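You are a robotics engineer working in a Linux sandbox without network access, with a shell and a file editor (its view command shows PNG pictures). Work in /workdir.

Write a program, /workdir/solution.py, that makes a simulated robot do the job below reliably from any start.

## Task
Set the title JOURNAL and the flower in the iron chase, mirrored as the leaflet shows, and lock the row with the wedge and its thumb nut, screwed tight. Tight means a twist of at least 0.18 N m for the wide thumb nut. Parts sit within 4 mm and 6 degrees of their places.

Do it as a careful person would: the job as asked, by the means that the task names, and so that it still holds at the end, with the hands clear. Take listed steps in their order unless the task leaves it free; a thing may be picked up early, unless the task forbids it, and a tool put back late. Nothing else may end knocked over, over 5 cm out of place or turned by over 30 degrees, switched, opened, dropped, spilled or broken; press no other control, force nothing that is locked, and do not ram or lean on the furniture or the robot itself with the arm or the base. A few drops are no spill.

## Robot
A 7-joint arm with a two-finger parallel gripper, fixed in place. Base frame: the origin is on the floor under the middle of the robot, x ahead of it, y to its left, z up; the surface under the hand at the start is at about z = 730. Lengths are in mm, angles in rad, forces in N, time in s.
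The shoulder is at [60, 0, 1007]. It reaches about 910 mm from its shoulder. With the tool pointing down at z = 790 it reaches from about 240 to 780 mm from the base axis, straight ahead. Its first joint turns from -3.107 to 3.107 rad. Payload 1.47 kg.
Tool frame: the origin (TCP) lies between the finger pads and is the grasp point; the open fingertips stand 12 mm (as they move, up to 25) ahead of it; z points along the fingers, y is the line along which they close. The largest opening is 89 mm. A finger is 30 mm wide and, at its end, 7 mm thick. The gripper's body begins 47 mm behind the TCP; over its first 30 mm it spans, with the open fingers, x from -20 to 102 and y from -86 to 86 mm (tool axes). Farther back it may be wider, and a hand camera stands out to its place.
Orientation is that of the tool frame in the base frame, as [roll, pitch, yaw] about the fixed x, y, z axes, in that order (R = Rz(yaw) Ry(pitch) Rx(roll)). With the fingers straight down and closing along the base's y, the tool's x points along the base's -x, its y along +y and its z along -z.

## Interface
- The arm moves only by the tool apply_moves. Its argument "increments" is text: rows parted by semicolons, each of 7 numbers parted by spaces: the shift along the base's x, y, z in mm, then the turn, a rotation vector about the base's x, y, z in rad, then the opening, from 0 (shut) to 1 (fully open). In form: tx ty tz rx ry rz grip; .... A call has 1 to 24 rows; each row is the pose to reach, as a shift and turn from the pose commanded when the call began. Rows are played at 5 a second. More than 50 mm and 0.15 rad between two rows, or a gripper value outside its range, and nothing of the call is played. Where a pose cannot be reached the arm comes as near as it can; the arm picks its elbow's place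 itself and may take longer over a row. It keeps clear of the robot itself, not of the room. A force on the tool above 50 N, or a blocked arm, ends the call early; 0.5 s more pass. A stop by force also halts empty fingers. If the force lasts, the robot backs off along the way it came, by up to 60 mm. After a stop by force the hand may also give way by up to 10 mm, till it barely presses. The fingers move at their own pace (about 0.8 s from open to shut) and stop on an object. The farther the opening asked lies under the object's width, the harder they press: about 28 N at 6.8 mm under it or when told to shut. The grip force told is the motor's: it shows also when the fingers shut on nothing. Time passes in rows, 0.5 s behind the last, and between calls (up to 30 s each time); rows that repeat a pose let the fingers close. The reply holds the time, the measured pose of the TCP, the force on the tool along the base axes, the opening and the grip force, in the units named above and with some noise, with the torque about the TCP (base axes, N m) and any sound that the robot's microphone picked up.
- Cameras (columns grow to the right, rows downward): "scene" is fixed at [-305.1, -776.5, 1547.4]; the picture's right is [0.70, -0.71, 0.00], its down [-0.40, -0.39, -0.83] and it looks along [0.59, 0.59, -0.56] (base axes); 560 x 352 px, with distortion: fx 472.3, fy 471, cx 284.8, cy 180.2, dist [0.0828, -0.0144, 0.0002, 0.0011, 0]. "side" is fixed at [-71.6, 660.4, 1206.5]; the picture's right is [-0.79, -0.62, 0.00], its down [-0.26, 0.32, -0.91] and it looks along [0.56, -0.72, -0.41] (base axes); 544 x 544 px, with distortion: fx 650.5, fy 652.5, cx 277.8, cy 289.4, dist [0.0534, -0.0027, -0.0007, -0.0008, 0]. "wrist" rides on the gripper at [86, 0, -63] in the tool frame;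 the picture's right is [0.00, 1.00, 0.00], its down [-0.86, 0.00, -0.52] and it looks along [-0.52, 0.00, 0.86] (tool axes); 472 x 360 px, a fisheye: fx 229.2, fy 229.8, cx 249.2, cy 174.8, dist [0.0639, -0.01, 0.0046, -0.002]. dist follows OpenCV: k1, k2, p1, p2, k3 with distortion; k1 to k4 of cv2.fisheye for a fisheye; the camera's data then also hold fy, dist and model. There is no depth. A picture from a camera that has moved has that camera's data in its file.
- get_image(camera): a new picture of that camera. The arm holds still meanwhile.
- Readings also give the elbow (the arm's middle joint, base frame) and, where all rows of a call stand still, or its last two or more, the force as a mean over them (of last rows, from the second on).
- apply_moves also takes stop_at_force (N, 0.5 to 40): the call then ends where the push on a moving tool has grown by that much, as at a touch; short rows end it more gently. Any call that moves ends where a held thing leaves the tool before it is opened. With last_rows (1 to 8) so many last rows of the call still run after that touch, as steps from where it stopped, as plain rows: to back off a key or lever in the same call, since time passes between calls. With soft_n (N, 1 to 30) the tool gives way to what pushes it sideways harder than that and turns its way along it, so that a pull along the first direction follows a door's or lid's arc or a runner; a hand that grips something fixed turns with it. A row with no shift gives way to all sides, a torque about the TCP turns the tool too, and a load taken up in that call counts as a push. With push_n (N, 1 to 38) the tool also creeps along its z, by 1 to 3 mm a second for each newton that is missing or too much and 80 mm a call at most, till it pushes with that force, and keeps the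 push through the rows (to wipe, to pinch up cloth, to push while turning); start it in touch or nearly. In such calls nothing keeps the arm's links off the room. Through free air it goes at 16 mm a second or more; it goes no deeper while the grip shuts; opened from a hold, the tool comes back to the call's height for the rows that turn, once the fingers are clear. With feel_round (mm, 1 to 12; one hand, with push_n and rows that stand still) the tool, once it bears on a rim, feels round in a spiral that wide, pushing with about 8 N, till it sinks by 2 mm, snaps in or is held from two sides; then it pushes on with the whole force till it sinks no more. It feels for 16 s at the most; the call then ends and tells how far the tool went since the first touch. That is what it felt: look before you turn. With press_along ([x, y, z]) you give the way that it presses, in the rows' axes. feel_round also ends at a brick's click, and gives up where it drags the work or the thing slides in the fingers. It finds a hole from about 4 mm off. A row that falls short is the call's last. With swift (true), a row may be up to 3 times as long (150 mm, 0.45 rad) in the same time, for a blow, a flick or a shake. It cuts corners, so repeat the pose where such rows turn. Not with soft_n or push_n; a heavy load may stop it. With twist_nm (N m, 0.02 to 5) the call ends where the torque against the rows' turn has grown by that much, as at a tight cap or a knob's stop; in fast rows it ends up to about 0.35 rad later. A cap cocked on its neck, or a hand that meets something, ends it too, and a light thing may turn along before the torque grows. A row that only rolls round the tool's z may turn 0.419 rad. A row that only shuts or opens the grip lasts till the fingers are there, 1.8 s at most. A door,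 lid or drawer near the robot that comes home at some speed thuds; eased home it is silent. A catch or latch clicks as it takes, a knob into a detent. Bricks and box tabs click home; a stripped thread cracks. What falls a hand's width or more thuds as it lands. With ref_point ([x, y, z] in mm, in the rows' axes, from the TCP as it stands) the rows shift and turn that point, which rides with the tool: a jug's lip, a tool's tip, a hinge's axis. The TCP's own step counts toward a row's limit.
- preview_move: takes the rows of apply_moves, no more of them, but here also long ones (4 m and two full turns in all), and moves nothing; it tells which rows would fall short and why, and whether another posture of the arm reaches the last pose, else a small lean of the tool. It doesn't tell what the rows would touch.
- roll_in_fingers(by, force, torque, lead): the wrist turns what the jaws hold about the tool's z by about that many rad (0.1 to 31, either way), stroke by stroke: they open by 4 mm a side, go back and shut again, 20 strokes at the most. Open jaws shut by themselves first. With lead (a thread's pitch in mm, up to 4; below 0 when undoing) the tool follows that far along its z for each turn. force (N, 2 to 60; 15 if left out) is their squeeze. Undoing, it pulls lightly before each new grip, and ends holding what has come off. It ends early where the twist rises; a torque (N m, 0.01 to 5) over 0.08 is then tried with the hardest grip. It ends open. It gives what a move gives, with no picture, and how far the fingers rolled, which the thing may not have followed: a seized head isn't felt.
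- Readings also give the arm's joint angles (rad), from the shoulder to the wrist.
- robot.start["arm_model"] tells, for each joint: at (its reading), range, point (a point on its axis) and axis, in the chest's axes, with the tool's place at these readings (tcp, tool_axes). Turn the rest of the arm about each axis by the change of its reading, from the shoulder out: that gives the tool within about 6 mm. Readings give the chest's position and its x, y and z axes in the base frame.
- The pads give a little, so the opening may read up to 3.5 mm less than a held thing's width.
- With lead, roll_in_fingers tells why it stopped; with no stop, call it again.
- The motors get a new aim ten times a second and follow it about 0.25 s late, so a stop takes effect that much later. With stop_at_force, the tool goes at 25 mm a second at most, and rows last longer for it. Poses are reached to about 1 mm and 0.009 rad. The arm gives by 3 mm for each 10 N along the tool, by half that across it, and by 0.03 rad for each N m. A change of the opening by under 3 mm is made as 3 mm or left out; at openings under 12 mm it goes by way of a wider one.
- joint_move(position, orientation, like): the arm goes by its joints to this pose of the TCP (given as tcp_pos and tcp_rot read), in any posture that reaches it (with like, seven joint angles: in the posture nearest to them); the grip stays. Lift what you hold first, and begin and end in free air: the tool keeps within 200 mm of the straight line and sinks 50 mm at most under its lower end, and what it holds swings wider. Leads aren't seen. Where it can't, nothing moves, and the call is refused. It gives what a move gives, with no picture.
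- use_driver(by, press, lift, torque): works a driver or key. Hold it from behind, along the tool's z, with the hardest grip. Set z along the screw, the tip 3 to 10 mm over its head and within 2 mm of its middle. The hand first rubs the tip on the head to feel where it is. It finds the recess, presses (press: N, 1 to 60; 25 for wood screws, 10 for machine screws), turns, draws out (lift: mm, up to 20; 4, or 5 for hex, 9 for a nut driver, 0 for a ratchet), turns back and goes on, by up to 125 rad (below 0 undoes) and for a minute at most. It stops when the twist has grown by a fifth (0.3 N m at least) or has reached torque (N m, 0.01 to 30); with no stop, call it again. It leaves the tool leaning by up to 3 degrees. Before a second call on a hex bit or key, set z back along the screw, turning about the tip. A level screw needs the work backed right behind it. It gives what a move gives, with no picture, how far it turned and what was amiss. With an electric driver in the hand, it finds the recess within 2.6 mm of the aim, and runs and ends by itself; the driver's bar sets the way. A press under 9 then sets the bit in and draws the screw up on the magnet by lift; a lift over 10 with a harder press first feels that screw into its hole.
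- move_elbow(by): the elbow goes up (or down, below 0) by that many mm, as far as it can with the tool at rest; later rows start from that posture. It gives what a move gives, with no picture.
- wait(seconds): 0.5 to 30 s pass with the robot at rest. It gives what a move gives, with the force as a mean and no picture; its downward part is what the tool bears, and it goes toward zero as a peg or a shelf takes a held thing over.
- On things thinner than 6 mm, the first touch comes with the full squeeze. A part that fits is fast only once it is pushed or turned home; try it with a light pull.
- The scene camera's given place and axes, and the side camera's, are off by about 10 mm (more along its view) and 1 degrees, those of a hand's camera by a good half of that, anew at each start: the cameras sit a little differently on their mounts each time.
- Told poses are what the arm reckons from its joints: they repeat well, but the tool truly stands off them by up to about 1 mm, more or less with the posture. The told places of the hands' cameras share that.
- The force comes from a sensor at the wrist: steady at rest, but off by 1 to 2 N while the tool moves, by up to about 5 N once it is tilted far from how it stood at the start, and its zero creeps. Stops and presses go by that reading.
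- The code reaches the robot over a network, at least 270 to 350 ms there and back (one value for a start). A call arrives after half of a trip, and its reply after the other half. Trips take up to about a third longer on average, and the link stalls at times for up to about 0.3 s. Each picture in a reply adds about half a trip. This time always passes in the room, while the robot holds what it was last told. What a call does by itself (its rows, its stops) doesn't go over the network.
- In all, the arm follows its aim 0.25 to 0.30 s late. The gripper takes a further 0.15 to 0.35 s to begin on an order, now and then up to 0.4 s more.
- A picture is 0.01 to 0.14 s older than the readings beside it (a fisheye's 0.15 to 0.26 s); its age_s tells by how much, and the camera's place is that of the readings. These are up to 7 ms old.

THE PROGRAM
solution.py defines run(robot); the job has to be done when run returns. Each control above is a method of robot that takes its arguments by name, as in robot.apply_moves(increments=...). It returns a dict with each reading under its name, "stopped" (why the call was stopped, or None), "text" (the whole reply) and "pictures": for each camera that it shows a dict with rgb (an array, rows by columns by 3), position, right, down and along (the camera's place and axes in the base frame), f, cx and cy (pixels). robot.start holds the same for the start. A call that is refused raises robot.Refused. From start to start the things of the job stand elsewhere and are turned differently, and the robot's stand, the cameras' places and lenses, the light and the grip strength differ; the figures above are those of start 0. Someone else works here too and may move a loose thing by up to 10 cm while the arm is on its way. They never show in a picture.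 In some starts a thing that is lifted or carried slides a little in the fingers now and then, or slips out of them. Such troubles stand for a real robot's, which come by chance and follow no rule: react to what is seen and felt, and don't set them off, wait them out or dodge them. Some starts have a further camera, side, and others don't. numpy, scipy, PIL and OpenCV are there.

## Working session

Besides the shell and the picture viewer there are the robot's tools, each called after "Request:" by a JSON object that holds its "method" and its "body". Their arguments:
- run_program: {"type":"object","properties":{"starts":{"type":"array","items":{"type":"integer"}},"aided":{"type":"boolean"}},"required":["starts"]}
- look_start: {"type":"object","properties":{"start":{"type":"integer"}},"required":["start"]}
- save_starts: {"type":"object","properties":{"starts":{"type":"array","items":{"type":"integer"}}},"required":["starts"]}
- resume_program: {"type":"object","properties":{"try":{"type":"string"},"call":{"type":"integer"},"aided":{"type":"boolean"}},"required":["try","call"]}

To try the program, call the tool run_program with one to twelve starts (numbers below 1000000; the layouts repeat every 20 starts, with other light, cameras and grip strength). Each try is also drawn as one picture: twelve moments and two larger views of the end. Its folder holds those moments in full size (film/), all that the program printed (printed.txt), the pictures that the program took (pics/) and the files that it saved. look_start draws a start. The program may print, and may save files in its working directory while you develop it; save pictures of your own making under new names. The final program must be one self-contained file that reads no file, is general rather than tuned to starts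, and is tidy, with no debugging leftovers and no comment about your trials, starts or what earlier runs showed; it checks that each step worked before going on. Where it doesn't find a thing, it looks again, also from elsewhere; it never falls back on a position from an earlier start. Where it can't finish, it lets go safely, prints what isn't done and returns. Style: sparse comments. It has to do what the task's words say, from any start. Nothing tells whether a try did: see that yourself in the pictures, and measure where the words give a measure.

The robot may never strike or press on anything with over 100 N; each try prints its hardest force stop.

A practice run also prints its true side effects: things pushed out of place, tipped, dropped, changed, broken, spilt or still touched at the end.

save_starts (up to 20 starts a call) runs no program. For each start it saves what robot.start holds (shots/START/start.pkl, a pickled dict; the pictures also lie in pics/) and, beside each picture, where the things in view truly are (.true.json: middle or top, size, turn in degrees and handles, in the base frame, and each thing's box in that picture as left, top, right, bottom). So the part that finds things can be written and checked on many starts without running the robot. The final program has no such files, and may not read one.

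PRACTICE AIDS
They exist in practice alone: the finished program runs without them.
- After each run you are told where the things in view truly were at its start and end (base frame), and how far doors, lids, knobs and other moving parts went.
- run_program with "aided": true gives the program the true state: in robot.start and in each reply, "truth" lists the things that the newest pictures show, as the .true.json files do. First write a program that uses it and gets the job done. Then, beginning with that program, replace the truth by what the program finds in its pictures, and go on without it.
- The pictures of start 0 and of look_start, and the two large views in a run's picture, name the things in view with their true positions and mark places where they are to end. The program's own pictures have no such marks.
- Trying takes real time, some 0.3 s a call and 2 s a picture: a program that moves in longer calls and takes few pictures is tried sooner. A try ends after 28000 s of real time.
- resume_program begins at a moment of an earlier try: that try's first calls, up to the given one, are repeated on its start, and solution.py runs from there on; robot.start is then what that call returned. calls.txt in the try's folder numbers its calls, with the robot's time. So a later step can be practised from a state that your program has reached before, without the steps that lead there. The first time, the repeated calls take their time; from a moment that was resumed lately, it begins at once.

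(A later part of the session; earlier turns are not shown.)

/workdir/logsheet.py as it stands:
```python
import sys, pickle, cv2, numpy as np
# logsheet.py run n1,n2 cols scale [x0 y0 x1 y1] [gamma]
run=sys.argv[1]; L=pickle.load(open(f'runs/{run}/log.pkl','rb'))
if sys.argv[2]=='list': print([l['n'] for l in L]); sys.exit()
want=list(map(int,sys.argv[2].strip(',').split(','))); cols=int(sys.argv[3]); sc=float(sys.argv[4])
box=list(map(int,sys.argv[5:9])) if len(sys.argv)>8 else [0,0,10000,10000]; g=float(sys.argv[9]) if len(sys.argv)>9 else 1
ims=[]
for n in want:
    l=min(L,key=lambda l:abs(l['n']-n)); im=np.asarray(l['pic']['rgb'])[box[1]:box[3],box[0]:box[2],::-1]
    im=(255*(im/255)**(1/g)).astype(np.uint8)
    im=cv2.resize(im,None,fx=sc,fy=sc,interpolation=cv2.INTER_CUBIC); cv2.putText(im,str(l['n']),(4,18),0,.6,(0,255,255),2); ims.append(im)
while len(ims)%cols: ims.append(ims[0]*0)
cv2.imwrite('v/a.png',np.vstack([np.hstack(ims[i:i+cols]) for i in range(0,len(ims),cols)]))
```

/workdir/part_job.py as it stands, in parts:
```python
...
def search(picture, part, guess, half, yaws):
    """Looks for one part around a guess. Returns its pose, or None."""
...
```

View /workdir/runs/022_start12/film.png

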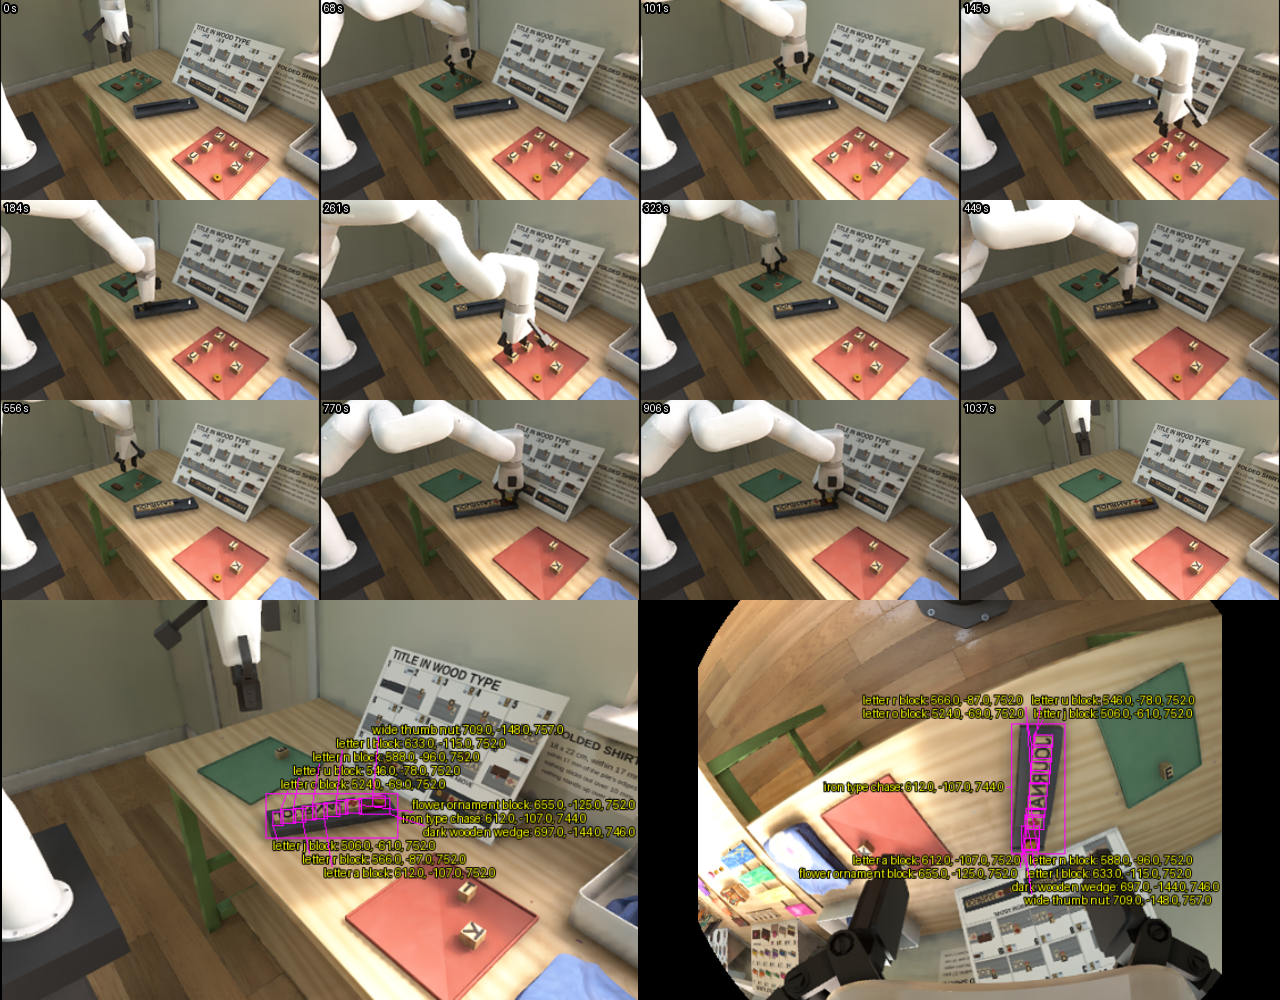

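Request:
{"method": "run_program", "body": {"starts": [1,2,5,7,8,9,13,16,17,18,19], "aided": true}}

```text
start 1: the program ran to its end; ended at 912 s after 332 calls; force stops 0; side effects: none; picture: runs/023_start1/film.png
truly, at the start (base frame, mm): iron type chase middle [606.0, 67.0, 744.0], turned -33.0 degrees; letter j block middle [668.0, -286.0, 746.0], turned -83.0 degrees; letter o block middle [648.0, 247.0, 746.0], turned -107.0 degrees; letter u block middle [520.0, -180.0, 746.0], turned -84.0 degrees; letter r block middle [674.0, 360.0, 746.0], turned -105.0 degrees; letter n block middle [660.0, -171.0, 746.0], turned -82.0 degrees; letter a block middle [590.0, -176.0, 746.0], turned -83.0 degrees; letter l block middle [606.0, 375.0, 746.0], turned -107.0 degrees; flower ornament block middle [580.0, 262.0, 746.0], turned -101.0 degrees; dark wooden wedge middle [528.0, 351.0, 740.0], turned -103.0 degrees; wide thumb nut middle [527.0, -279.0, 739.0], turned -86.0 degrees; green type tray middle [593.0, 319.0, 734.0], turned -103.0 degrees; letter e block middle [661.0, 303.0, 746.0], turned -105.0 degrees
truly, at the end (base frame, mm): iron type chase middle [606.0, 67.0, 744.0], turned -33.0 degrees; letter j block middle [703.0, 5.0, 752.0], turned -33.0 degrees; letter o block middle [686.0, 16.0, 752.0], turned -33.0 degrees; letter u block middle [666.0, 28.0, 752.0], turned -33.0 degrees; letter r block middle [647.0, 40.0, 752.0], turned -33.0 degrees; letter n block middle [628.0, 53.0, 752.0], turned -33.0 degrees; letter a block middle [606.0, 67.0, 752.0], turned -33.0 degrees; letter l block middle [587.0, 79.0, 752.0], turned -33.0 degrees; flower ornament block middle [567.0, 92.0, 752.0], turned -33.0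 degrees; dark wooden wedge middle [528.0, 117.0, 746.0], turned -33.0 degrees; wide thumb nut middle [517.0, 124.0, 757.0], turned -33.0 degrees
The row is set and locked.

start 2: the program ran to its end; ended at 1058 s after 371 calls; force stops 0; side effects: none; picture: runs/023_start2/film.png
truly, at the start (base frame, mm): iron type chase middle [460.0, -16.0, 744.0], turned -167.0 degrees; letter j block middle [510.0, -309.0, 746.0], turned -96.0 degrees; letter o block middle [509.0, 302.0, 746.0], turned -80.0 degrees; letter u block middle [390.0, -173.0, 746.0], turned -97.0 degrees; letter r block middle [480.0, 414.0, 746.0], turned -78.0 degrees; letter n block middle [529.0, -195.0, 746.0], turned -95.0 degrees; letter a block middle [459.0, -184.0, 746.0], turned -96.0 degrees; letter l block middle [412.0, 397.0, 746.0], turned -80.0 degrees; flower ornament block middle [441.0, 284.0, 746.0], turned -74.0 degrees; dark wooden wedge middle [354.0, 340.0, 740.0], turned -76.0 degrees; wide thumb nut middle [375.0, -270.0, 739.0], turned -99.0 degrees; letter k block middle [441.0, -298.0, 746.0], turned -96.0 degrees; letter t block middle [519.0, -252.0, 746.0], turned -95.0 degrees; red type tray middle [450.0, -241.0, 734.0], turned -99.0 degrees; folded blue t-shirt middle [415.0, -535.0, 761.0], turned -89.0 degrees; folded blue t-shirt middle [425.0, -530.0, 740.0], turned -91.0 degrees
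truly, at the end (base frame, mm): iron type chase middle [460.0, -17.0, 744.0], turned -167.0 degrees; letter j block middle [348.0, -43.0, 752.0], turned -167.0 degrees; letter o block middle [368.0, -38.0, 752.0], turned -167.0 degrees; letter u block middle [390.0, -33.0, 752.0], turned -167.0 degrees; letter r block middle [412.0, -28.0, 752.0], turned -167.0 degrees; letter n block middle [435.0, -23.0, 752.0], turned -167.0 degrees; letter a block middle [460.0, -17.0, 752.0], turned -167.0 degrees; letter l block middle [483.0, -11.0, 752.0], turned -167.0 degrees; flower ornament block middle [507.0, -6.0, 752.0], turned -167.0 degrees; dark wooden wedge middle [551.0, 5.0, 746.0], turned -167.0 degrees; wide thumb nut middle [563.0, 7.0, 757.0], turned -58.0 degrees; typesetting leaflet middle [730.0, 16.0, 863.0], turned -94.0 degrees; red type tray middle [450.0, -241.0, 734.0], turned -99.0 degrees; letter t block middle [519.0, -252.0, 746.0], turned -95.0 degrees; letter k block middle [441.0, -298.0, 746.0], turned -96.0 degrees
nut: the chase has been moved
The row is set and locked.

start 5: the program ran to its end; ended at 902 s after 334 calls; force stops 0; side effects: none; picture: runs/023_start5/film.png
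truly, at the start (base frame, mm): iron type chase middle [470.0, -52.0, 744.0], turned -95.0 degrees; letter j block middle [535.0, -426.0, 746.0], turned -95.0 degrees; letter o block middle [499.0, 184.0, 746.0], turned -93.0 degrees; letter u block middle [412.0, -293.0, 746.0], turned -96.0 degrees; letter r block middle [498.0, 300.0, 746.0], turned -91.0 degrees; letter n block middle [551.0, -311.0, 746.0], turned -94.0 degrees; letter a block middle [481.0, -302.0, 746.0], turned -95.0 degrees; letter l block middle [428.0, 299.0, 746.0], turned -93.0 degrees; flower ornament block middle [429.0, 183.0, 746.0], turned -87.0 degrees; dark wooden wedge middle [358.0, 257.0, 740.0], turned -89.0 degrees; wide thumb nut middle [399.0, -390.0, 739.0], turned -98.0 degrees; typesetting leaflet middle [702.0, 35.0, 863.0], turned -93.0 degrees; letter e block middle [499.0, 242.0, 746.0], turned -91.0 degrees; green type tray middle [429.0, 241.0, 734.0], turned -89.0 degrees; red type tray middle [474.0, -359.0, 734.0], turned -98.0 degrees; letter t block middle [543.0, -369.0, 746.0], turned -94.0 degrees
truly, at the end (base frame, mm): iron type chase middle [469.0, -52.0, 744.0], turned -95.0 degrees; letter j block middle [460.0, -167.0, 752.0], turned -95.0 degrees; letter o block middle [462.0, -147.0, 752.0], turned -95.0 degrees; letter u block middle [464.0, -123.0, 752.0], turned -95.0 degrees; letter r block middle [465.0, -101.0, 752.0], turned -95.0 degrees; letter n block middle [467.0, -78.0, 752.0], turned -95.0 degrees; letter a block middle [469.0, -52.0, 752.0], turned -95.0 degrees; letter l block middle [471.0, -30.0, 752.0], turned -95.0 degrees; flower ornament block middle [474.0, -6.0, 752.0], turned -95.0 degrees; dark wooden wedge middle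 [477.0, 40.0, 746.0], turned -96.0 degrees; wide thumb nut middle [478.0, 53.0, 757.0], turned -59.0 degrees; typesetting leaflet middle [702.0, 35.0, 863.0], turned -93.0 degrees; letter e block middle [499.0, 242.0, 746.0], turned -91.0 degrees; green type tray middle [429.0, 241.0, 734.0], turned -89.0 degrees
The row is set and locked.

start 7: the program ran to its end; ended at 909 s after 347 calls; force stops 0; side effects: none; picture: runs/023_start7/film.png
truly, at the start (base frame, mm): iron type chase middle [589.0, -68.0, 744.0], turned -51.0 degrees; letter j block middle [668.0, -422.0, 746.0], turned -88.0 degrees; letter o block middle [645.0, 182.0, 746.0], turned -88.0 degrees; letter u block middle [530.0, -303.0, 746.0], turned -89.0 degrees; letter r block middle [632.0, 298.0, 746.0], turned -86.0 degrees; letter n block middle [670.0, -306.0, 746.0], turned -87.0 degrees; letter a block middle [600.0, -304.0, 746.0], turned -88.0 degrees; letter l block middle [563.0, 290.0, 746.0], turned -88.0 degrees; flower ornament block middle [575.0, 175.0, 746.0], turned -82.0 degrees; dark wooden wedge middle [498.0, 242.0, 740.0], turned -84.0 degrees; wide thumb nut middle [528.0, -401.0, 739.0], turned -91.0 degrees; letter k block middle [598.0, -420.0, 746.0], turned -88.0 degrees; red type tray middle [599.0, -362.0, 734.0], turned -91.0 degrees
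truly, at the end (base frame, mm): iron type chase middle [589.0, -68.0, 744.0], turned -51.0 degrees; letter j block middle [661.0, -158.0, 752.0], turned -51.0 degrees; letter o block middle [648.0, -142.0, 752.0], turned -51.0 degrees; letter u block middle [634.0, -123.0, 752.0], turned -51.0 degrees; letter r block middle [620.0, -106.0, 752.0], turned -51.0 degrees; letter n block middle [605.0, -88.0, 752.0], turned -51.0 degrees; letter a block middle [589.0, -68.0, 752.0], turned -51.0 degrees; letter l block middle [575.0, -50.0, 752.0], turned -51.0 degrees; flower ornament block middle [560.0, -32.0, 752.0], turned -51.0 degrees; dark wooden wedge middle [530.0, 6.0, 746.0], turned -51.0 degrees; wide thumb nut middle [523.0, 15.0, 757.0], turned -49.0 degrees
The row is set and locked.

start 8: the program ran to its end; ended at 1025 s after 364 calls; force stops 0; side effects: none; picture: runs/023_start8/film.png
truly, at the start (base frame, mm): iron type chase middle [473.0, 10.0, 744.0], turned -175.0 degrees; letter j block middle [543.0, -326.0, 746.0], turned -77.0 degrees; letter o block middle [548.0, 222.0, 746.0], turned -83.0 degrees; letter u block middle [384.0, -237.0, 746.0], turned -78.0 degrees; letter r block middle [526.0, 336.0, 746.0], turned -81.0 degrees; letter n block middle [522.0, -211.0, 746.0], turned -76.0 degrees; letter a block middle [453.0, -224.0, 746.0], turned -77.0 degrees; letter l block middle [458.0, 323.0, 746.0], turned -83.0 degrees; flower ornament block middle [479.0, 209.0, 746.0], turned -77.0 degrees; dark wooden wedge middle [397.0, 269.0, 740.0], turned -79.0 degrees; wide thumb nut middle [402.0, -334.0, 739.0], turned -80.0 degrees; letter t block middle [533.0, -269.0, 746.0], turned -76.0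 degrees; typesetting leaflet middle [739.0, -33.0, 863.0], turned -89.0 degrees; red type tray middle [464.0, -281.0, 734.0], turned -80.0 degrees; letter k block middle [474.0, -338.0, 746.0], turned -77.0 degrees
truly, at the end (base frame, mm): iron type chase middle [473.0, 9.0, 744.0], turned -176.0 degrees; letter j block middle [357.0, 0.0, 752.0], turned -176.0 degrees; letter o block middle [378.0, 2.0, 752.0], turned -176.0 degrees; letter u block middle [401.0, 4.0, 752.0], turned -176.0 degrees; letter r block middle [423.0, 5.0, 752.0], turned -176.0 degrees; letter n block middle [447.0, 7.0, 752.0], turned -176.0 degrees; letter a block middle [472.0, 9.0, 752.0], turned -176.0 degrees; letter l block middle [495.0, 11.0, 752.0], turned -176.0 degrees; flower ornament block middle [519.0, 13.0, 752.0], turned -176.0 degrees; dark wooden wedge middle [566.0, 16.0, 746.0], turned -176.0 degrees; wide thumb nut middle [578.0, 17.0, 757.0], turned 153.0 degrees; typesetting leaflet middle [739.0, -33.0, 863.0], turned -89.0 degrees; green type tray middle [469.0, 266.0, 734.0], turned -79.0 degrees; letter e block middle [537.0, 279.0, 746.0], turned -81.0 degrees
wedge: the wedge does not go down between the walls
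The row is set and locked.

start 9: the program ran to its end; ended at 677 s after 238 calls; force stops 0; side effects: none; picture: runs/023_start9/film.png
truly, at the start (base frame, mm): iron type chase middle [541.0, 17.0, 744.0], turned 9.0 degrees; letter j block middle [624.0, -276.0, 746.0], turned -87.0 degrees; letter o block middle [594.0, 296.0, 746.0], turned -101.0 degrees; letter u block middle [483.0, -160.0, 746.0], turned -88.0 degrees; letter r block middle [608.0, 411.0, 746.0], turned -99.0 degrees; letter n block middle [623.0, -160.0, 746.0], turned -86.0 degrees; letter a block middle [553.0, -160.0, 746.0], turned -87.0 degrees; letter l block middle [538.0, 419.0, 746.0], turned -101.0 degrees; flower ornament block middle [525.0, 304.0, 746.0], turned -95.0 degrees; dark wooden wedge middle [464.0, 386.0, 740.0], turned -97.0 degrees; wide thumb nut middle [484.0, -258.0, 739.0], turned -90.0 degrees; red type tray middle [553.0, -218.0, 734.0], turned -90.0 degrees; letter t block middle [623.0, -218.0, 746.0], turned -86.0 degrees; letter k block middle [554.0, -276.0, 746.0], turned -87.0 degrees; typesetting leaflet middle [809.0, 82.0, 863.0], turned -93.0 degrees
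truly, at the end (base frame, mm): iron type chase middle [541.0, 17.0, 744.0], turned 9.0 degrees; letter j block middle [655.0, 35.0, 752.0], turned 9.0 degrees; letter o block middle [635.0, 31.0, 752.0], turned 9.0 degrees; letter u block middle [595.0, 30.0, 757.0], turned 9.0 degrees; letter r block middle [608.0, 411.0, 746.0], turned -99.0 degrees; letter n block middle [623.0, -160.0, 746.0], turned -86.0 degrees; letter a block middle [553.0, -160.0, 746.0], turned -87.0 degrees; letter l block middle [538.0, 419.0, 746.0], turned -101.0 degrees; flower ornament block middle [525.0, 304.0, 746.0], turned -95.0 degrees; dark wooden wedge middle [464.0, 386.0, 740.0], turned -97.0 degrees; wide thumb nut middle [484.0, -258.0, 739.0], turned -90.0 degrees; letter k block middle [554.0, -276.0, 746.0], turned -87.0 degrees; red type tray middle [553.0, -218.0, 734.0], turned -90.0 degrees; folded blue t-shirt middle [515.0, -534.0, 761.0], turned -89.0 degrees; letter t block middle [623.0, -218.0, 746.0], turned -86.0 degrees; folded blue t-shirt middle [525.0, -530.0, 740.0], turned -91.0 degrees
U: the U slipped from the fingers
U: the U is not to be found
U: the U is not to be found
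U: the U is not to be found
U: the U is not to be found
Not done: U, R, N, A, L, flower, wedge, nut, last look

start 13: the program ran to its end; ended at 969 s after 347 calls; force stops 0; side effects: none; picture: runs/023_start13/film.png
truly, at the start (base frame, mm): iron type chase middle [589.0, -83.0, 744.0], turned -14.0 degrees; letter j block middle [669.0, -406.0, 746.0], turned -92.0 degrees; letter o block middle [675.0, 165.0, 746.0], turned -74.0 degrees; letter u block middle [541.0, -277.0, 746.0], turned -93.0 degrees; letter r block middle [636.0, 274.0, 746.0], turned -72.0 degrees; letter n block middle [680.0, -290.0, 746.0], turned -91.0 degrees; letter a block middle [610.0, -284.0, 746.0], turned -92.0 degrees; letter l block middle [570.0, 251.0, 746.0], turned -74.0 degrees; flower ornament block middle [609.0, 141.0, 746.0], turned -68.0 degrees; dark wooden wedge middle [518.0, 188.0, 740.0], turned -70.0 degrees; wide thumb nut middle [531.0, -375.0, 739.0], turned -95.0 degrees; green type tray middle [590.0, 196.0, 734.0], turned -70.0 degrees; letter e block middle [655.0, 220.0, 746.0], turned -72.0 degrees
truly, at the end (base frame, mm): iron type chase middle [588.0, -83.0, 744.0], turned -14.0 degrees; letter j block middle [701.0, -110.0, 752.0], turned -14.0 degrees; letter o block middle [681.0, -106.0, 752.0], turned -14.0 degrees; letter u block middle [658.0, -100.0, 752.0], turned -14.0 degrees; letter r block middle [636.0, -95.0, 752.0], turned -14.0 degrees; letter n block middle [614.0, -89.0, 752.0], turned -14.0 degrees; letter a block middle [589.0, -83.0, 752.0], turned -14.0 degrees; letter l block middle [567.0, -78.0, 752.0], turned -14.0 degrees; flower ornament block middle [544.0, -72.0, 752.0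], turned -14.0 degrees; dark wooden wedge middle [499.0, -61.0, 746.0], turned -14.0 degrees; wide thumb nut middle [486.0, -58.0, 757.0], turned 113.0 degrees
The row is set and locked.

start 16: the program ran to its end; ended at 930 s after 338 calls; force stops 0; side effects: none; picture: runs/023_start16/film.png
truly, at the start (base frame, mm): iron type chase middle [577.0, 122.0, 744.0], turned -131.0 degrees; letter j block middle [578.0, -293.0, 746.0], turned -102.0 degrees; letter o block middle [587.0, 328.0, 746.0], turned -97.0 degrees; letter u block middle [474.0, -144.0, 746.0], turned -103.0 degrees; letter r block middle [592.0, 444.0, 746.0], turned -95.0 degrees; letter n block middle [609.0, -181.0, 746.0], turned -101.0 degrees; letter a block middle [541.0, -163.0, 746.0], turned -102.0 degrees; letter l block middle [522.0, 447.0, 746.0], turned -97.0 degrees; flower ornament block middle [517.0, 331.0, 746.0], turned -91.0 degrees; dark wooden wedge middle [451.0, 409.0, 740.0], turned -93.0 degrees; wide thumb nut middle [448.0, -239.0, 739.0], turned -105.0 degrees; green type tray middle [520.0, 389.0, 734.0], turned -93.0 degrees; letter e block middle [590.0, 386.0, 746.0], turned -95.0 degrees
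truly, at the end (base frame, mm): iron type chase middle [577.0, 122.0, 744.0], turned -131.0 degrees; letter j block middle [501.0, 36.0, 752.0], turned -131.0 degrees; letter o block middle [515.0, 51.0, 752.0], turned -131.0 degrees; letter u block middle [530.0, 69.0, 752.0], turned -131.0 degrees; letter r block middle [544.0, 85.0, 752.0], turned -131.0 degrees; letter n block middle [560.0, 103.0, 752.0], turned -132.0 degrees; letter a block middle [577.0, 122.0, 752.0], turned -132.0 degrees; letter l block middle [592.0, 139.0, 752.0], turned -132.0 degrees; flower ornament block middle [608.0, 157.0, 752.0], turned -132.0 degrees; dark wooden wedge middle [639.0, 193.0, 746.0], turned -131.0 degrees; wide thumb nut middle [647.0, 201.0, 757.0], turned -47.0 degrees; green type tray middle [520.0, 389.0, 734.0], turned -93.0 degrees; letter e block middle [590.0, 386.0, 746.0], turned -95.0 degrees
The row is set and locked.

start 17: the program ran to its end; ended at 905 s after 330 calls; force stops 0; side effects: none; picture: runs/023_start17/film.png
truly, at the start (base frame, mm): iron type chase middle [501.0, 25.0, 744.0], turned -3.0 degrees; letter j block middle [522.0, -340.0, 746.0], turned -86.0 degrees; letter o block middle [549.0, 188.0, 746.0], turned -97.0 degrees; letter u block middle [380.0, -225.0, 746.0], turned -87.0 degrees; letter r block middle [554.0, 304.0, 746.0], turned -95.0 degrees; letter n block middle [520.0, -224.0, 746.0], turned -85.0 degrees; letter a block middle [450.0, -225.0, 746.0], turned -86.0 degrees; letter l block middle [484.0, 307.0, 746.0], turned -97.0 degrees; flower ornament block middle [479.0, 192.0, 746.0], turned -91.0 degrees; dark wooden wedge middle [412.0, 270.0, 740.0], turned -93.0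 degrees; wide thumb nut middle [381.0, -324.0, 739.0], turned -89.0 degrees; letter t block middle [521.0, -282.0, 746.0], turned -85.0 degrees; red type tray middle [451.0, -283.0, 734.0], turned -89.0 degrees; typesetting leaflet middle [771.0, -9.0, 863.0], turned -85.0 degrees; letter k block middle [452.0, -341.0, 746.0], turned -86.0 degrees; letter e block middle [551.0, 246.0, 746.0], turned -95.0 degrees
truly, at the end (base frame, mm): iron type chase middle [501.0, 25.0, 744.0], turned -3.0 degrees; letter j block middle [616.0, 19.0, 752.0], turned -3.0 degrees; letter o block middle [596.0, 20.0, 752.0], turned -3.0 degrees; letter u block middle [572.0, 21.0, 752.0], turned -3.0 degrees; letter r block middle [550.0, 22.0, 752.0], turned -3.0 degrees; letter n block middle [527.0, 23.0, 752.0], turned -3.0 degrees; letter a block middle [501.0, 25.0, 752.0], turned -3.0 degrees; letter l block middle [478.0, 26.0, 752.0], turned -3.0 degrees; flower ornament block middle [455.0, 27.0, 752.0], turned -3.0 degrees; dark wooden wedge middle [407.0, 29.0, 746.0], turned -3.0 degrees; wide thumb nut middle [396.0, 30.0, 757.0], turned 142.0 degrees; green type tray middle [481.0, 249.0, 734.0], turned -93.0 degrees; letter e block middle [551.0, 246.0, 746.0], turned -95.0 degrees; typesetting leaflet middle [771.0, -9.0, 863.0], turned -85.0 degrees
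The row is set and locked.

start 18: the program ran to its end; ended at 1024 s after 361 calls; force stops 0; side effects: none; picture: runs/023_start18/film.png
truly, at the start (base frame, mm): iron type chase middle [409.0, -14.0, 744.0], turned 123.0 degrees; letter j block middle [470.0, -356.0, 746.0], turned -85.0 degrees; letter o block middle [496.0, 225.0, 746.0], turned -84.0 degrees; letter u block middle [326.0, -245.0, 746.0], turned -86.0 degrees; letter r block middle [475.0, 339.0, 746.0], turned -82.0 degrees; letter n block middle [466.0, -240.0, 746.0], turned -84.0 degrees; letter a block middle [396.0, -243.0, 746.0], turned -85.0 degrees; letter l block middle [406.0, 327.0, 746.0], turned -84.0 degrees; flower ornament block middle [427.0, 213.0, 746.0], turned -78.0 degrees; dark wooden wedge middle [345.0, 274.0, 740.0], turned -80.0 degrees; wide thumb nut middle [329.0, -344.0, 739.0], turned -88.0 degrees; green type tray middle [417.0, 270.0, 734.0], turned -80.0 degrees; letter e block middle [485.0, 282.0, 746.0], turned -82.0 degrees
truly, at the end (base frame, mm): iron type chase middle [409.0, -14.0, 744.0], turned 123.0 degrees; letter j block middle [345.0, 82.0, 752.0], turned 123.0 degrees; letter o block middle [357.0, 65.0, 752.0], turned 123.0 degrees; letter u block middle [369.0, 46.0, 752.0], turned 123.0 degrees; letter r block middle [382.0, 27.0, 752.0], turned 123.0 degrees; letter n block middle [395.0, 7.0, 752.0], turned 123.0 degrees; letter a block middle [409.0, -14.0, 752.0], turned 123.0 degrees; letter l block middle [422.0, -33.0, 752.0], turned 123.0 degrees; flower ornament block middle [435.0, -54.0, 752.0], turned 123.0 degrees; dark wooden wedge middle [460.0, -92.0, 746.0], turned 123.0 degrees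; wide thumb nut middle [466.0, -102.0, 757.0], turned 136.0 degrees; typesetting leaflet middle [665.0, -97.0, 863.0], turned -82.0 degrees; letter t block middle [468.0, -298.0, 746.0], turned -84.0 degrees; red type tray middle [398.0, -301.0, 734.0], turned -88.0 degrees; letter k block middle [400.0, -359.0, 746.0], turned -85.0 degrees
The row is set and locked.

start 19: the program ran to its end; ended at 909 s after 326 calls; force stops 0; side effects: none; picture: runs/023_start19/film.png
truly, at the start (base frame, mm): iron type chase middle [438.0, 54.0, 744.0], turned -23.0 degrees; letter j block middle [505.0, -360.0, 746.0], turned -95.0 degrees; letter o block middle [496.0, 253.0, 746.0], turned -92.0 degrees; letter u block middle [383.0, -226.0, 746.0], turned -96.0 degrees; letter r block middle [492.0, 369.0, 746.0], turned -90.0 degrees; letter n block middle [521.0, -245.0, 746.0], turned -94.0 degrees; letter a block middle [452.0, -235.0, 746.0], turned -95.0 degrees; letter l block middle [422.0, 366.0, 746.0], turned -92.0 degrees; flower ornament block middle [426.0, 250.0, 746.0], turned -86.0 degrees; dark wooden wedge middle [353.0, 323.0, 740.0], turned -88.0 degrees; wide thumb nut middle [369.0, -323.0, 739.0], turned -98.0 degrees; red type tray middle [444.0, -293.0, 734.0], turned -98.0 degrees; letter t block middle [513.0, -303.0, 746.0], turned -94.0 degrees; typesetting leaflet middle [710.0, -14.0, 863.0], turned -93.0 degrees; letter k block middle [436.0, -350.0, 746.0], turned -95.0 degrees
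truly, at the end (base frame, mm): iron type chase middle [437.0, 52.0, 744.0], turned -23.0 degrees; letter j block middle [544.0, 8.0, 752.0], turned -23.0 degrees; letter o block middle [525.0, 16.0, 752.0], turned -23.0 degrees; letter u block middle [504.0, 25.0, 752.0], turned -23.0 degrees; letter r block middle [483.0, 33.0, 752.0], turned -23.0 degrees; letter n block middle [462.0, 43.0, 752.0], turned -23.0 degrees; letter a block middle [438.0, 52.0, 752.0], turned -22.0 degrees; letter l block middle [416.0, 61.0, 752.0], turned -22.0 degrees; flower ornament block middle [395.0, 70.0, 752.0], turned -22.0 degrees; dark wooden wedge middle [351.0, 88.0, 746.0], turned -23.0 degrees; wide thumb nut middle [340.0, 93.0, 757.0], turned 135.0 degrees; typesetting leaflet middle [710.0, -14.0, 863.0], turned -93.0 degrees; letter e block middle [494.0, 311.0, 746.0], turned -90.0 degrees; green type tray middle [424.0, 308.0, 734.0], turned -88.0 degrees
The row is set and locked.
```

```bash
cd /workdir; sed -n '/STEP U/,$p' runs/023_start9/trace.txt | cut -c1-330 | head -30; grep -n -B6 -A3 'w 0\.\| w [0-9]\.' runs/023_start9/all.txt | sed -n '1,0p'; awk '$1>=84 && $1<=104' runs/023_start9/all.txt | cut -c1-230; python3 logsheet.py 023_start9 list | sed -n '28,45p'
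```

```text
== STEP U n 87
  seen U [ 482.63 -160.78    3.92] [-0.15  0.01  0.08] [0.14 0.07 0.08] 0.013
95 gripped U t 247.1 p [483.1, -160.4, 774.8] [3.14, -0.002, 1.613] F [0.1, -0.3, 0.3] T [0.04, 0.01, 0.0] w 29.9 27.8 j7 -1.957  ['mean force: [0.09, -0.15, 0.2]']
98 NOTE t 258.4 p [604.2, 26.0, 812.4] [3.14, -0.002, -2.985] F [-0.1, 0.1, -0.5] T [-0.01, -0.02, 0.0] w 0.0 23.5 j7 2.878 stopped in row 15: the held thing left the tool; the commanded pose is now the measured one 
98 LOST U t 258.4 p [604.2, 26.0, 812.4] [3.14, -0.002, -2.985] F [-0.1, 0.1, -0.5] T [-0.01, -0.02, 0.0] w 0.0 23.5 j7 2.878 stopped in row 15: the held thing left the tool; the commanded pose is now the measured one 
{'name': 'letter u block', 'centre': [595.0, 30.0, 757.0], 'size': [23.0, 30.0, 23.0], 'yaw': 9.0, 'tilt': 138, 'foot_top_z': [739.0, 776.0]}
U: the U slipped from the fingers
99 SETBACK t 258.4 p [604.2, 26.0, 812.4] [3.14, -0.002, -2.985] F [-0.1, 0.1, -0.5] T [-0.01, -0.02, 0.0] w 0.0 23.5 j7 2.878 stopped in row 15: the held thing left the tool; the commanded pose is now the measured one 
U: the U is not to be found
131 SETBACK t 353.9 p [540.0, -330.1, 901.0] [3.14, 0.002, -1.574] F [0.2, 0.1, 0.0] T [-0.02, 0.03, 0.0] w 59.8 0.1 j7 0.862  
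U: the U is not to be found
166 SETBACK t 459.0 p [540.1, -329.9, 900.8] [3.14, 0.0, -1.569] F [0.5, -0.2, -0.1] T [0.03, 0.07, 0.0] w 59.8 0.0 j7 0.927  
U: the U is not to be found
201 SETBACK t 564.0 p [540.6, -329.0, 901.1] [-3.14, 0.002, -1.569] F [0.1, -0.1, -0.1] T [0.02, 0.02, 0.01] w 59.8 0.2 j7 0.984  
U: the U is not to be found
236 SETBACK t 669.9 p [540.2, -330.2, 901.2] [3.141, 0.002, -1.571] F [0.5, -0.2, 0.4] T [0.03, 0.06, 0.0] w 59.8 0.1 j7 1.065  
Not done: U, R, N, A, L, flower, wedge, nut, last look
31-49 apply_moves {} 141.5 [644.0, 32.5, 812.9] [3.14, -0.002, -2.979] F [-0.1, 0.1, -0.5] T [-0.03, -0.01, 0.0] w 29.9 27.6 [0.093, 0.562, -0.044, 1.728, 0.033, 0.853, 3.012] 
84 apply_moves {} 224.2 [605.3, 26.5, 769.4] [-3.141, 0.002, -2.986] F [0.2, -0.1, -0.2] T [0.02, 0.02, 0.0] w 0.0 23.3 [0.253, 0.543, -0.218, 1.927, 0.178, 0.688, 2.915] 
85 apply_moves {} 225.9 [604.6, 25.3, 799.0] [-3.141, 0.002, -2.986] F [0.1, -0.1, -0.1] T [0.02, 0.02, -0.01] w 0.0 22.6 [0.264, 0.482, -0.236, 1.923, 0.159, 0.752, 2.925] 
86 apply_moves {} 227.6 [669.0, 36.2, 845.9] [-3.141, 0.0, -2.986] F [-0.2, -0.4, -0.1] T [0.07, -0.03, 0.0] w 70.0 0.1 [0.248, 0.606, -0.237, 1.573, 0.162, 0.981, 2.948] 
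88 apply_moves {} 233.9 [523.4, -110.3, 843.3] [-3.141, 0.0, -0.297] F [0.1, -0.2, -0.3] T [0.03, 0.01, 0.0] w 59.8 0.1 [-0.164, 0.194, -0.07, 2.187, 0.021, 0.761, 0.049] 
89 apply_moves {} 238.0 [485.8, -216.0, 842.0] [3.14, -0.002, 1.614] F [0.0, -0.4, 0.1] T [0.06, 0.0, 0.0] w 59.8 0.1 [-0.492, 0.199, 0.023, 2.183, -0.003, 0.759, -2.082] 
91 apply_moves {} 240.2 [481.6, -155.4, 812.7] [3.14, -0.002, 1.613] F [0.0, -0.4, -0.1] T [0.06, 0.0, 0.0] w 59.8 0.1 [-0.417, 0.183, 0.063, 2.311, -0.016, 0.648, -1.955] 
93 apply_moves {} 242.3 [482.8, -160.1, 789.1] [3.14, -0.002, 1.613] F [0.0, 0.0, 0.1] T [-0.01, -0.01, 0.0] w 42.2 0.0 [-0.421, 0.246, 0.058, 2.309, -0.023, 0.585, -1.96] 
94 apply_moves {'stop_at_force': 4} 245.0 [483.0, -160.4, 774.5] [3.14, -0.002, 1.613] F [0.2, -0.2, -0.1] T [0.04, 0.02, 0.0] w 42.2 0.0 [-0.421, 0.284, 0.056, 2.313, -0.026, 0.546, -1.957] 
95 apply_moves {} 247.1 [483.1, -160.4, 774.8] [3.14, -0.002, 1.613] F [0.1, -0.3, 0.3] T [0.04, 0.01, 0.0] w 29.9 27.8 [-0.421, 0.283, 0.056, 2.313, -0.026, 0.546, -1.957] 
96 apply_moves {} 248.9 [483.6, -160.4, 812.7] [3.14, -0.002, 1.613] F [-0.1, -0.2, -0.4] T [0.04, -0.02, -0.01] w 29.9 28.2 [-0.424, 0.192, 0.061, 2.299, -0.016, 0.651, -1.963] 
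97 apply_moves {} 254.7 [546.2, -36.5, 812.7] [-3.14, 0.002, -1.458] F [-0.1, 0.0, -0.4] T [-0.01, -0.01, 0.0] w 29.9 27.6 [0.136, 0.291, -0.216, 2.164, 0.099, 0.695, 1.311] 
98 apply_moves {} 258.4 [604.2, 26.0, 812.4] [3.14, -0.002, -2.985] F [-0.1, 0.1, -0.5] T [-0.01, -0.02, 0.0] w 0.0 23.5 [0.375, 0.473, -0.358, 1.913, 0.227, 0.796, 2.878] stopped in row 15: the held thing left the tool; the comma
100 apply_moves {} 263.2 [603.9, 80.3, 842.3] [-3.141, 0.003, -1.569] F [0.2, -0.2, -0.4] T [0.03, 0.03, -0.01] w 59.8 0.1 [0.248, 0.41, -0.112, 1.878, 0.063, 0.857, 1.672] 
102 apply_moves {} 270.8 [577.4, 30.4, 896.2] [3.136, 0.0, 1.321] F [0.1, 0.0, -0.2] T [0.0, 0.02, -0.01] w 59.8 0.0 [-0.134, 0.234, 0.206, 1.967, -0.061, 0.941, -1.22] 
103 apply_moves {} 272.5 [604.6, 26.2, 900.7] [3.138, 0.0, 1.571] F [0.2, -0.2, -0.4] T [0.03, 0.03, 0.0] w 59.8 0.0 [-0.154, 0.316, 0.225, 1.841, -0.084, 0.988, -1.464] 
```

```bash
cd /workdir && sed -n '/STEP nut/,$p' runs/023_start2/trace.txt | cut -c1-200 | head -24; echo; sed -n '/STEP wedge/,/STEP nut/p' runs/023_start8/trace.txt | cut -c1-200; grep -h 'nut top' runs/023*/trace.txt; grep -h '  held' runs/023*/trace.txt | awk '{print}' | grep -v 'None' | python3 -c "
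import sys,re
for l in sys.stdin:
    v=[float(x) for x in re.search(r'\[(.*?)\]',l).group(1).split()]
    if abs(v[2])>1.4 or int(l.split()[-1])>1: print(l.strip())
"; grep -h NOTE runs/023*/trace.txt | cut -c1-60,200-500 | head
```

```text
== STEP nut n 241
  track [ 0.19 -0.17  0.14] 0.0001 1.00 [0.48 0.15 0.37] 0.0022
  seen nut [ 374.73 -271.23    2.52] [-0.14  0.36  1.48] [0.05 1.07 1.48] -0.000
251 gripped nut t 551.0 p [374.8, -269.9, 761.3] [-3.14, 0.002, 1.574] F [0.3, 0.2, -0.3] T [-0.04, 0.05, 0.0] w 25.7 28.0 j7 -2.726  ['mean force: [0.24, 0.12, -0.28]']
  held nut [-0.    0.    0.37] lean 0.004 share 0.63 [0.   0.   0.19 0.   0.   0.  ] n 254 0
  track [ 1.01 -2.58  3.81] 0.0007 0.55 [0.51 0.28 0.4 ] 0.0020
  track [0.37 0.38 0.05] 0.0013 1.00 [0.32 0.13 0.49] 0.0018
  held nut [0.   0.   0.22] lean 0.003 share 0.63 [0.   0.   0.19 0.   0.   0.  ] n 260 0
  track [ 0.63 -1.79  2.06] 0.0009 0.64 [0.54 0.28 0.39] 0.0019
  track [-0.05 -0.03  0.1 ] 0.0003 1.00 [0.36 0.14 0.5 ] 0.0018
  held nut [ 0.   -0.    0.27] lean 0.003 share 0.63 [0.   0.   0.19 0.   0.   0.  ] n 266 0
  track [-0.5   0.9  -0.83] -0.0011 0.71 [0.43 0.21 0.32] 0.0018
  track [ 0.37  0.14 -0.28] -0.0004 1.00 [0.36 0.13 0.49] 0.0018
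nut: the chase has been moved
269 SETBACK t 615.8 p [436.0, -22.9, 890.0] [-3.14, 0.002, -2.906] F [0.4, 0.3, -0.9] T [-0.05, 0.06, -0.03] w 25.7 27.7 j7 3.035  
  track [-0.67 -0.39 -0.1 ] -0.0009 1.00 [0.46 0.15 0.37] 0.0022
  seen nut [ 424.28 -180.34    2.52] [ 0.1  -0.36  1.48] [-0.01 -1.08  1.48] -0.000
283 gripped nut t 649.0 p [424.3, -179.0, 761.3] [3.142, 0.001, -1.571] F [0.2, 0.3, -0.3] T [-0.05, 0.03, -0.02] w 25.7 27.0 j7 1.513  ['mean force: [0.22, 0.23, -0.25]']
  held nut [0.   0.   0.44] lean 0.003 share 0.74 [0.   0.   0.18 0.   0.   0.  ] n 287 0
  track [ 0.27  0.66 -0.44] 0.0005 0.98 [0.45 0.15 0.27] 0.0015
  lower 0 left 0.1 [ 0.9 -0.1 -1.4]
291 turned t 671.1 p [562.2, 7.2, 784.9] [-3.138, 0.002, 1.067] F [-3.3, -2.2, 2.1] T [-0.15, 0.12, 0.02] w 25.2 28.0 j7 -0.436  
292 caught t 673.1 p [562.2, 7.2, 784.9] [-3.138, 0.0, 1.07] F [-2.6, -1.9, 0.3] T [-0.1, 0.14, 0.0] w 25.2 28.0 j7 -0.442 stopped in row 6: the force on the tool changed by as much as was asked; the 
  track [-0.31 -0.35  0.1 ] -0.0014 1.00 [0.44 0.15 0.37] 0.0022

== STEP wedge n 215
  seen wedge [393.97 280.86   4.95] [-0.03  0.25 -0.95] [-0.12  0.77 -0.95] 0.001
226 gripped wedge t 498.0 p [396.8, 268.2, 764.5] [-3.138, 0.0, -1.383] F [-0.4, -0.3, 0.1] T [0.04, -0.03, 0.0] w 30.1 28.0 j7 1.543  ['mean force: [-0.5, -0.25, 0.01]']
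  held wedge [ 0.   0.  -1.6] lean 0.002 share 0.31 [0.   0.   0.22 0.   0.   0.  ] n 229 0
  track [ 0.   -0.18  0.19] 0.0008 1.00 [1.5  0.08 0.2 ] 0.0015
  lower 0 left 7.9 [-0.9  0.   0.7]
  wedge left 7.9 [-0.9  0.   0.7]
  wedge left 7.8 [-2.9  1.1  3.1]
  wedge left 7.8 [-2.3  0.9  3.7]
  wedge left 7.7 [-2.7  0.8  3.9]
wedge: the wedge does not go down between the walls
237 SETBACK t 537.3 p [566.0, 16.3, 778.5] [-3.142, 0.0, -3.065] F [-2.5, 0.7, 4.1] T [0.08, -0.08, 0.02] w 30.1 28.2 j7 2.478  
  seen wedge [479.48 210.05   4.43] [ 0.07  0.12 -0.43] [-0.05  0.35 -0.43] -0.001
253 gripped wedge t 568.0 p [480.2, 197.4, 765.2] [-3.14, 0.0, -1.572] F [-0.4, -0.3, 0.4] T [0.06, -0.03, 0.0] w 30.1 28.0 j7 1.522  ['mean force: [-0.35, -0.23, 0.29]']
  held wedge [ 0.    0.   -0.82] lean 0.004 share 0.54 [0.   0.   0.14 0.   0.   0.  ] n 256 0
  track [ 0.   -0.09 -0.02] -0.0001 1.00 [1.5  0.08 0.2 ] 0.0015
  lower 0 left 7.0 [-0.9  0.1  0. ]
  wedge left 7.0 [-0.9  0.1  0. ]
  wedge left 0.2 [-0.3 -0.3  0. ]
  track [-0.35  0.09 -0.  ] -0.0007 1.00 [0.45 0.14 0.31] 0.0020
== STEP nut n 265
  nut top 0.3 True
  nut top 1.2 True
  nut top 0.3 True
  nut top 0.0 True
  nut top -0.3 True
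  nut top -0.1 True
  nut top 0.1 True
  nut top 1.5 True
  nut top 0.1 True
  nut top 0.1 True
held J [-0.   -0.    2.44] lean 0.003 share 0.79 [0.   0.   0.16 0.   0.   0.  ] n 68 0
held N [ 0.   -0.   -1.85] lean 0.003 share 0.52 [0.  0.  0.1 0.  0.  0. ] n 156 0
held A [-0.  -0.   3.4] lean 0.002 share 0.77 [0.   0.   0.13 0.   0.   0.  ] n 179 0
held O [-0.   0.   2.2] lean 0.002 share 0.55 [0.   0.   0.14 0.   0.   0.  ] n 70 0
held L [ 0.    0.   -1.73] lean 0.006 share 0.76 [0.   0.   0.17 0.   0.   0.  ] n 181 0
held J [0.   0.   2.45] lean 0.002 share 0.46 [0.   0.   0.15 0.   0.   0.  ] n 49 0
held R [-0.    0.    2.54] lean 0.005 share 0.35 [0.   0.   0.15 0.   0.   0.  ] n 129 0
held L [ 0.   -0.    1.41] lean 0.002 share 0.54 [0.   0.   0.15 0.   0.   0.  ] n 201 0
held J [-0.    0.    2.01] lean 0.006 share 0.57 [0.   0.   0.15 0.   0.   0.  ] n 47 0
held wedge [ 0.   0.  -1.6] lean 0.002 share 0.31 [0.   0.   0.22 0.   0.   0.  ] n 229 0
held J [0.   0.   3.85] lean 0.003 share 0.51 [0.   0.   0.17 0.   0.   0.  ] n 50 0
held O [-0.   -0.    2.65] lean 0.003 share 0.86 [0.   0.   0.13 0.   0.   0.  ] n 74 0
98 NOTE t 258.4 p [604.2, 26.0, 812.4] [3.14, -0.002, -2.985the measured one 
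```

```bash
cd /workdir && cat logsheet.py; python3 logsheet.py 023_start9 list | tr ' ' '\n' | head -0; python3 logsheet.py 023_start9 list | cut -c1-1500
```

```text
import sys, pickle, cv2, numpy as np
# logsheet.py run n1,n2 cols scale [x0 y0 x1 y1] [gamma]
run=sys.argv[1]; L=pickle.load(open(f'runs/{run}/log.pkl','rb'))
if sys.argv[2]=='list': print([l['n'] for l in L]); sys.exit()
want=list(map(int,sys.argv[2].strip(',').split(','))); cols=int(sys.argv[3]); sc=float(sys.argv[4])
box=list(map(int,sys.argv[5:9])) if len(sys.argv)>8 else [0,0,10000,10000]; g=float(sys.argv[9]) if len(sys.argv)>9 else 1
ims=[]
for n in want:
    l=min(L,key=lambda l:abs(l['n']-n)); im=np.asarray(l['pic']['rgb'])[box[1]:box[3],box[0]:box[2],::-1]
    im=(255*(im/255)**(1/g)).astype(np.uint8)
    im=cv2.resize(im,None,fx=sc,fy=sc,interpolation=cv2.INTER_CUBIC); cv2.putText(im,str(l['n']),(4,18),0,.6,(0,255,255),2); ims.append(im)
while len(ims)%cols: ims.append(ims[0]*0)
cv2.imwrite('v/a.png',np.vstack([np.hstack(ims[i:i+cols]) for i in range(0,len(ims),cols)]))
[5, 7, 9, 11, 13, 15, 18, 20, 22, 24, 26, 29, 31, 33, 36, 38, 41, 43, 50, 62, 65, 67, 74, 87, 90, 92, 99, 101, 104, 106, 108, 110, 112, 114, 116, 119, 121, 123, 125, 127, 129, 131, 136, 139, 141, 143, 145, 147, 149, 151, 154, 156, 158, 160, 162, 164, 166, 171, 174, 176, 178, 180, 182, 184, 186, 189, 191, 193, 195, 197, 199, 201, 206, 209, 211, 213, 215, 217, 219, 221, 224, 226, 228, 230, 232, 234, 236]
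```

```bash
cd /workdir && python3 logsheet.py 023_start9 99,101,104,119 2 2 110 40 400 260 1.2
```

```text
(no output)
```

View /workdir/v/a.png

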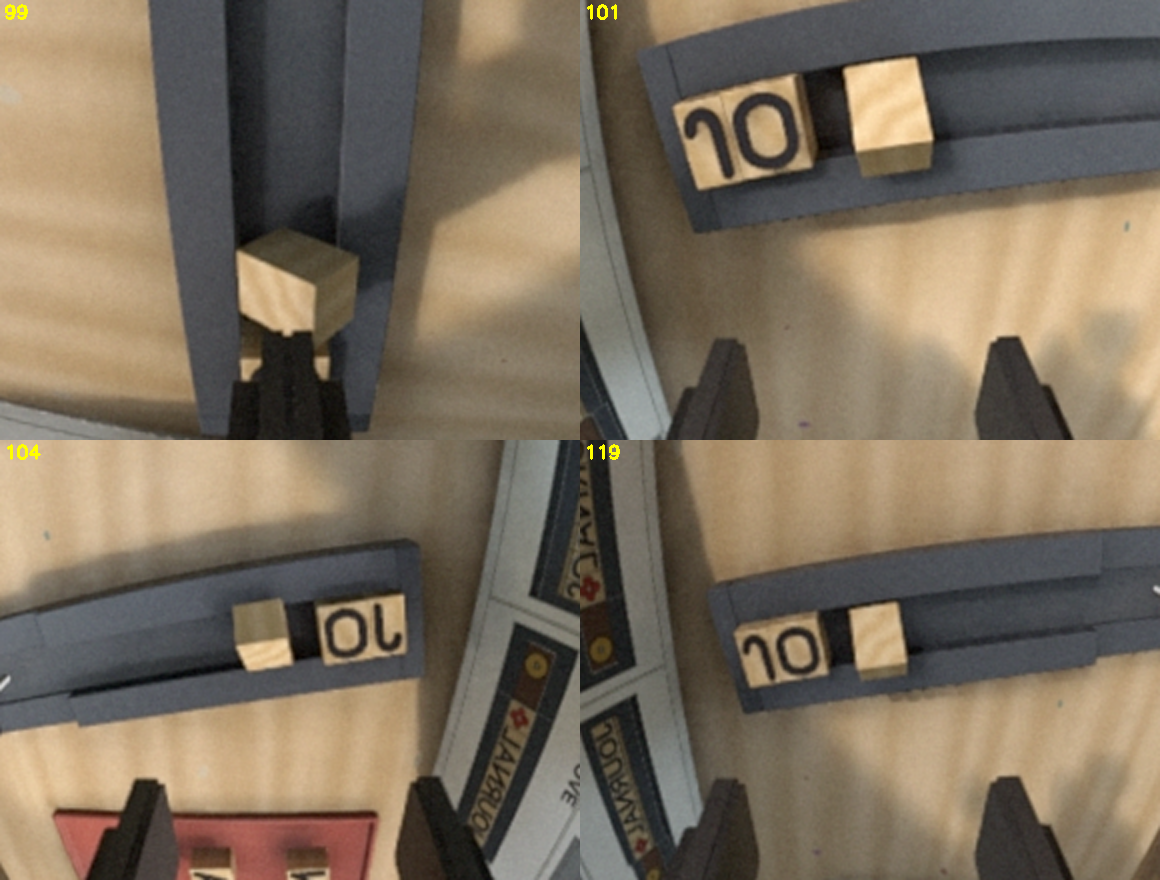

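```bash
cd /workdir && for r in runs/02[123]_* runs/018*; do echo -n "$r: "; sed -n '/STEP wedge/,/STEP nut/p' $r/trace.txt 2>/dev/null| grep -E 'lower|wedge left' | sed 's/  wedge left/ w/; s/  lower/ L/; s/left//; s/\[.*//' | tr '\n' ' '; echo -n " | slides: "; grep '  held' $r/trace.txt 2>/dev/null | python3 -c "
import sys,re
for l in sys.stdin:
    v=[float(x) for x in re.search(r'\[(.*?)\]',l).group(1).split()]
    if v[2]>1.4: print(l.split()[1],v[2],end=' ')
print()"; done; cat ov.py | head -30; python3 logsheet.py 023_start2 254,287 2 1.3 0 0 472 360 1.2
```

```text
runs/021_start11:  L 0  -2.8   w 4.2   w 0.2   | slides: 
runs/021_start12:  | slides: 
runs/021_start13:  | slides: 
runs/021_start14:  L 0  -2.5   w 0.0   | slides: O 2.14 N 2.15 L 1.71 
runs/021_start15:  L 0  -2.9   w 8.3   w 0.0   | slides: 
runs/021_start4:  L 0  -3.3   w -0.2   | slides: flower 3.69 
runs/022_start12:  L 0  -0.0   w -0.0   | slides: 
runs/023_start1:  L 0  3.7   w 3.7   w -0.6   | slides: 
runs/023_start13:  L 0  3.5   w 3.5   w -0.4   | slides: J 2.44 A 3.4 
runs/023_start16:  L 0  18.1   L 1  19.0   L 2  0.2   w 0.2   | slides: O 2.2 
runs/023_start17:  L 0  6.5   w 6.5   w -1.4   | slides: 
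runs/023_start18:  L 0  -0.3   w -0.3   | slides: J 2.45 R 2.54 L 1.41 
runs/023_start19:  L 0  3.4   w 3.4   w -0.4   | slides: J 2.01 
runs/023_start2:  L 0  -0.3   w -0.3   | slides: 
runs/023_start5:  L 0  0.3   w 0.3   | slides: 
runs/023_start7:  L 0  5.9   w 5.9   w -1.9   | slides: 
runs/023_start8:  L 0  7.9   w 7.9   w 7.8   w 7.8   w 7.7   L 0  7.0   w 7.0   w 0.2   | slides: 
runs/023_start9:  | slides: J 3.85 O 2.65 
runs/018_start0:  | slides: O 1.78 
runs/018_start3:  | slides: 
runs/018_start4:  | slides: U 1.98 
runs/018_start6:  | slides: U 1.97 R 1.43 
from part_vision import *
import pickle
np.set_printoptions(precision=2,suppress=True,linewidth=170)
def canvas(p,sc=3,gain=1.):
    return cv2.resize(np.clip(255*(p.rgb[...,::-1]/255)**(1/gain),0,255).astype(np.uint8),None,fx=sc,fy=sc,interpolation=cv2.INTER_CUBIC)
def dots(im,px,col,sc=3,r=1):
    for q in px: cv2.circle(im,(int((q[0]+.5)*sc*16-8),int((q[1]+.5)*sc*16-8)),r*16,col,-1,cv2.LINE_AA,4)
def draw(im,p,part,pose,sc=3,reach=1.5):
    pts,tg,out,found=find_edges(p,part,pose,reach)
    if not len(pts): return
    px=p.project(pose(pts)); ok=found&(abs(((px-tg)*out).sum(1))<.8)
    dots(im,px[ok],(0,255,0),sc); dots(im,px[~ok],(0,0,255),sc)
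def truth(l,n,z):
    t=l['truth'][n]; return level(*t['centre'][:2],z,np.radians(t['yaw']))
```

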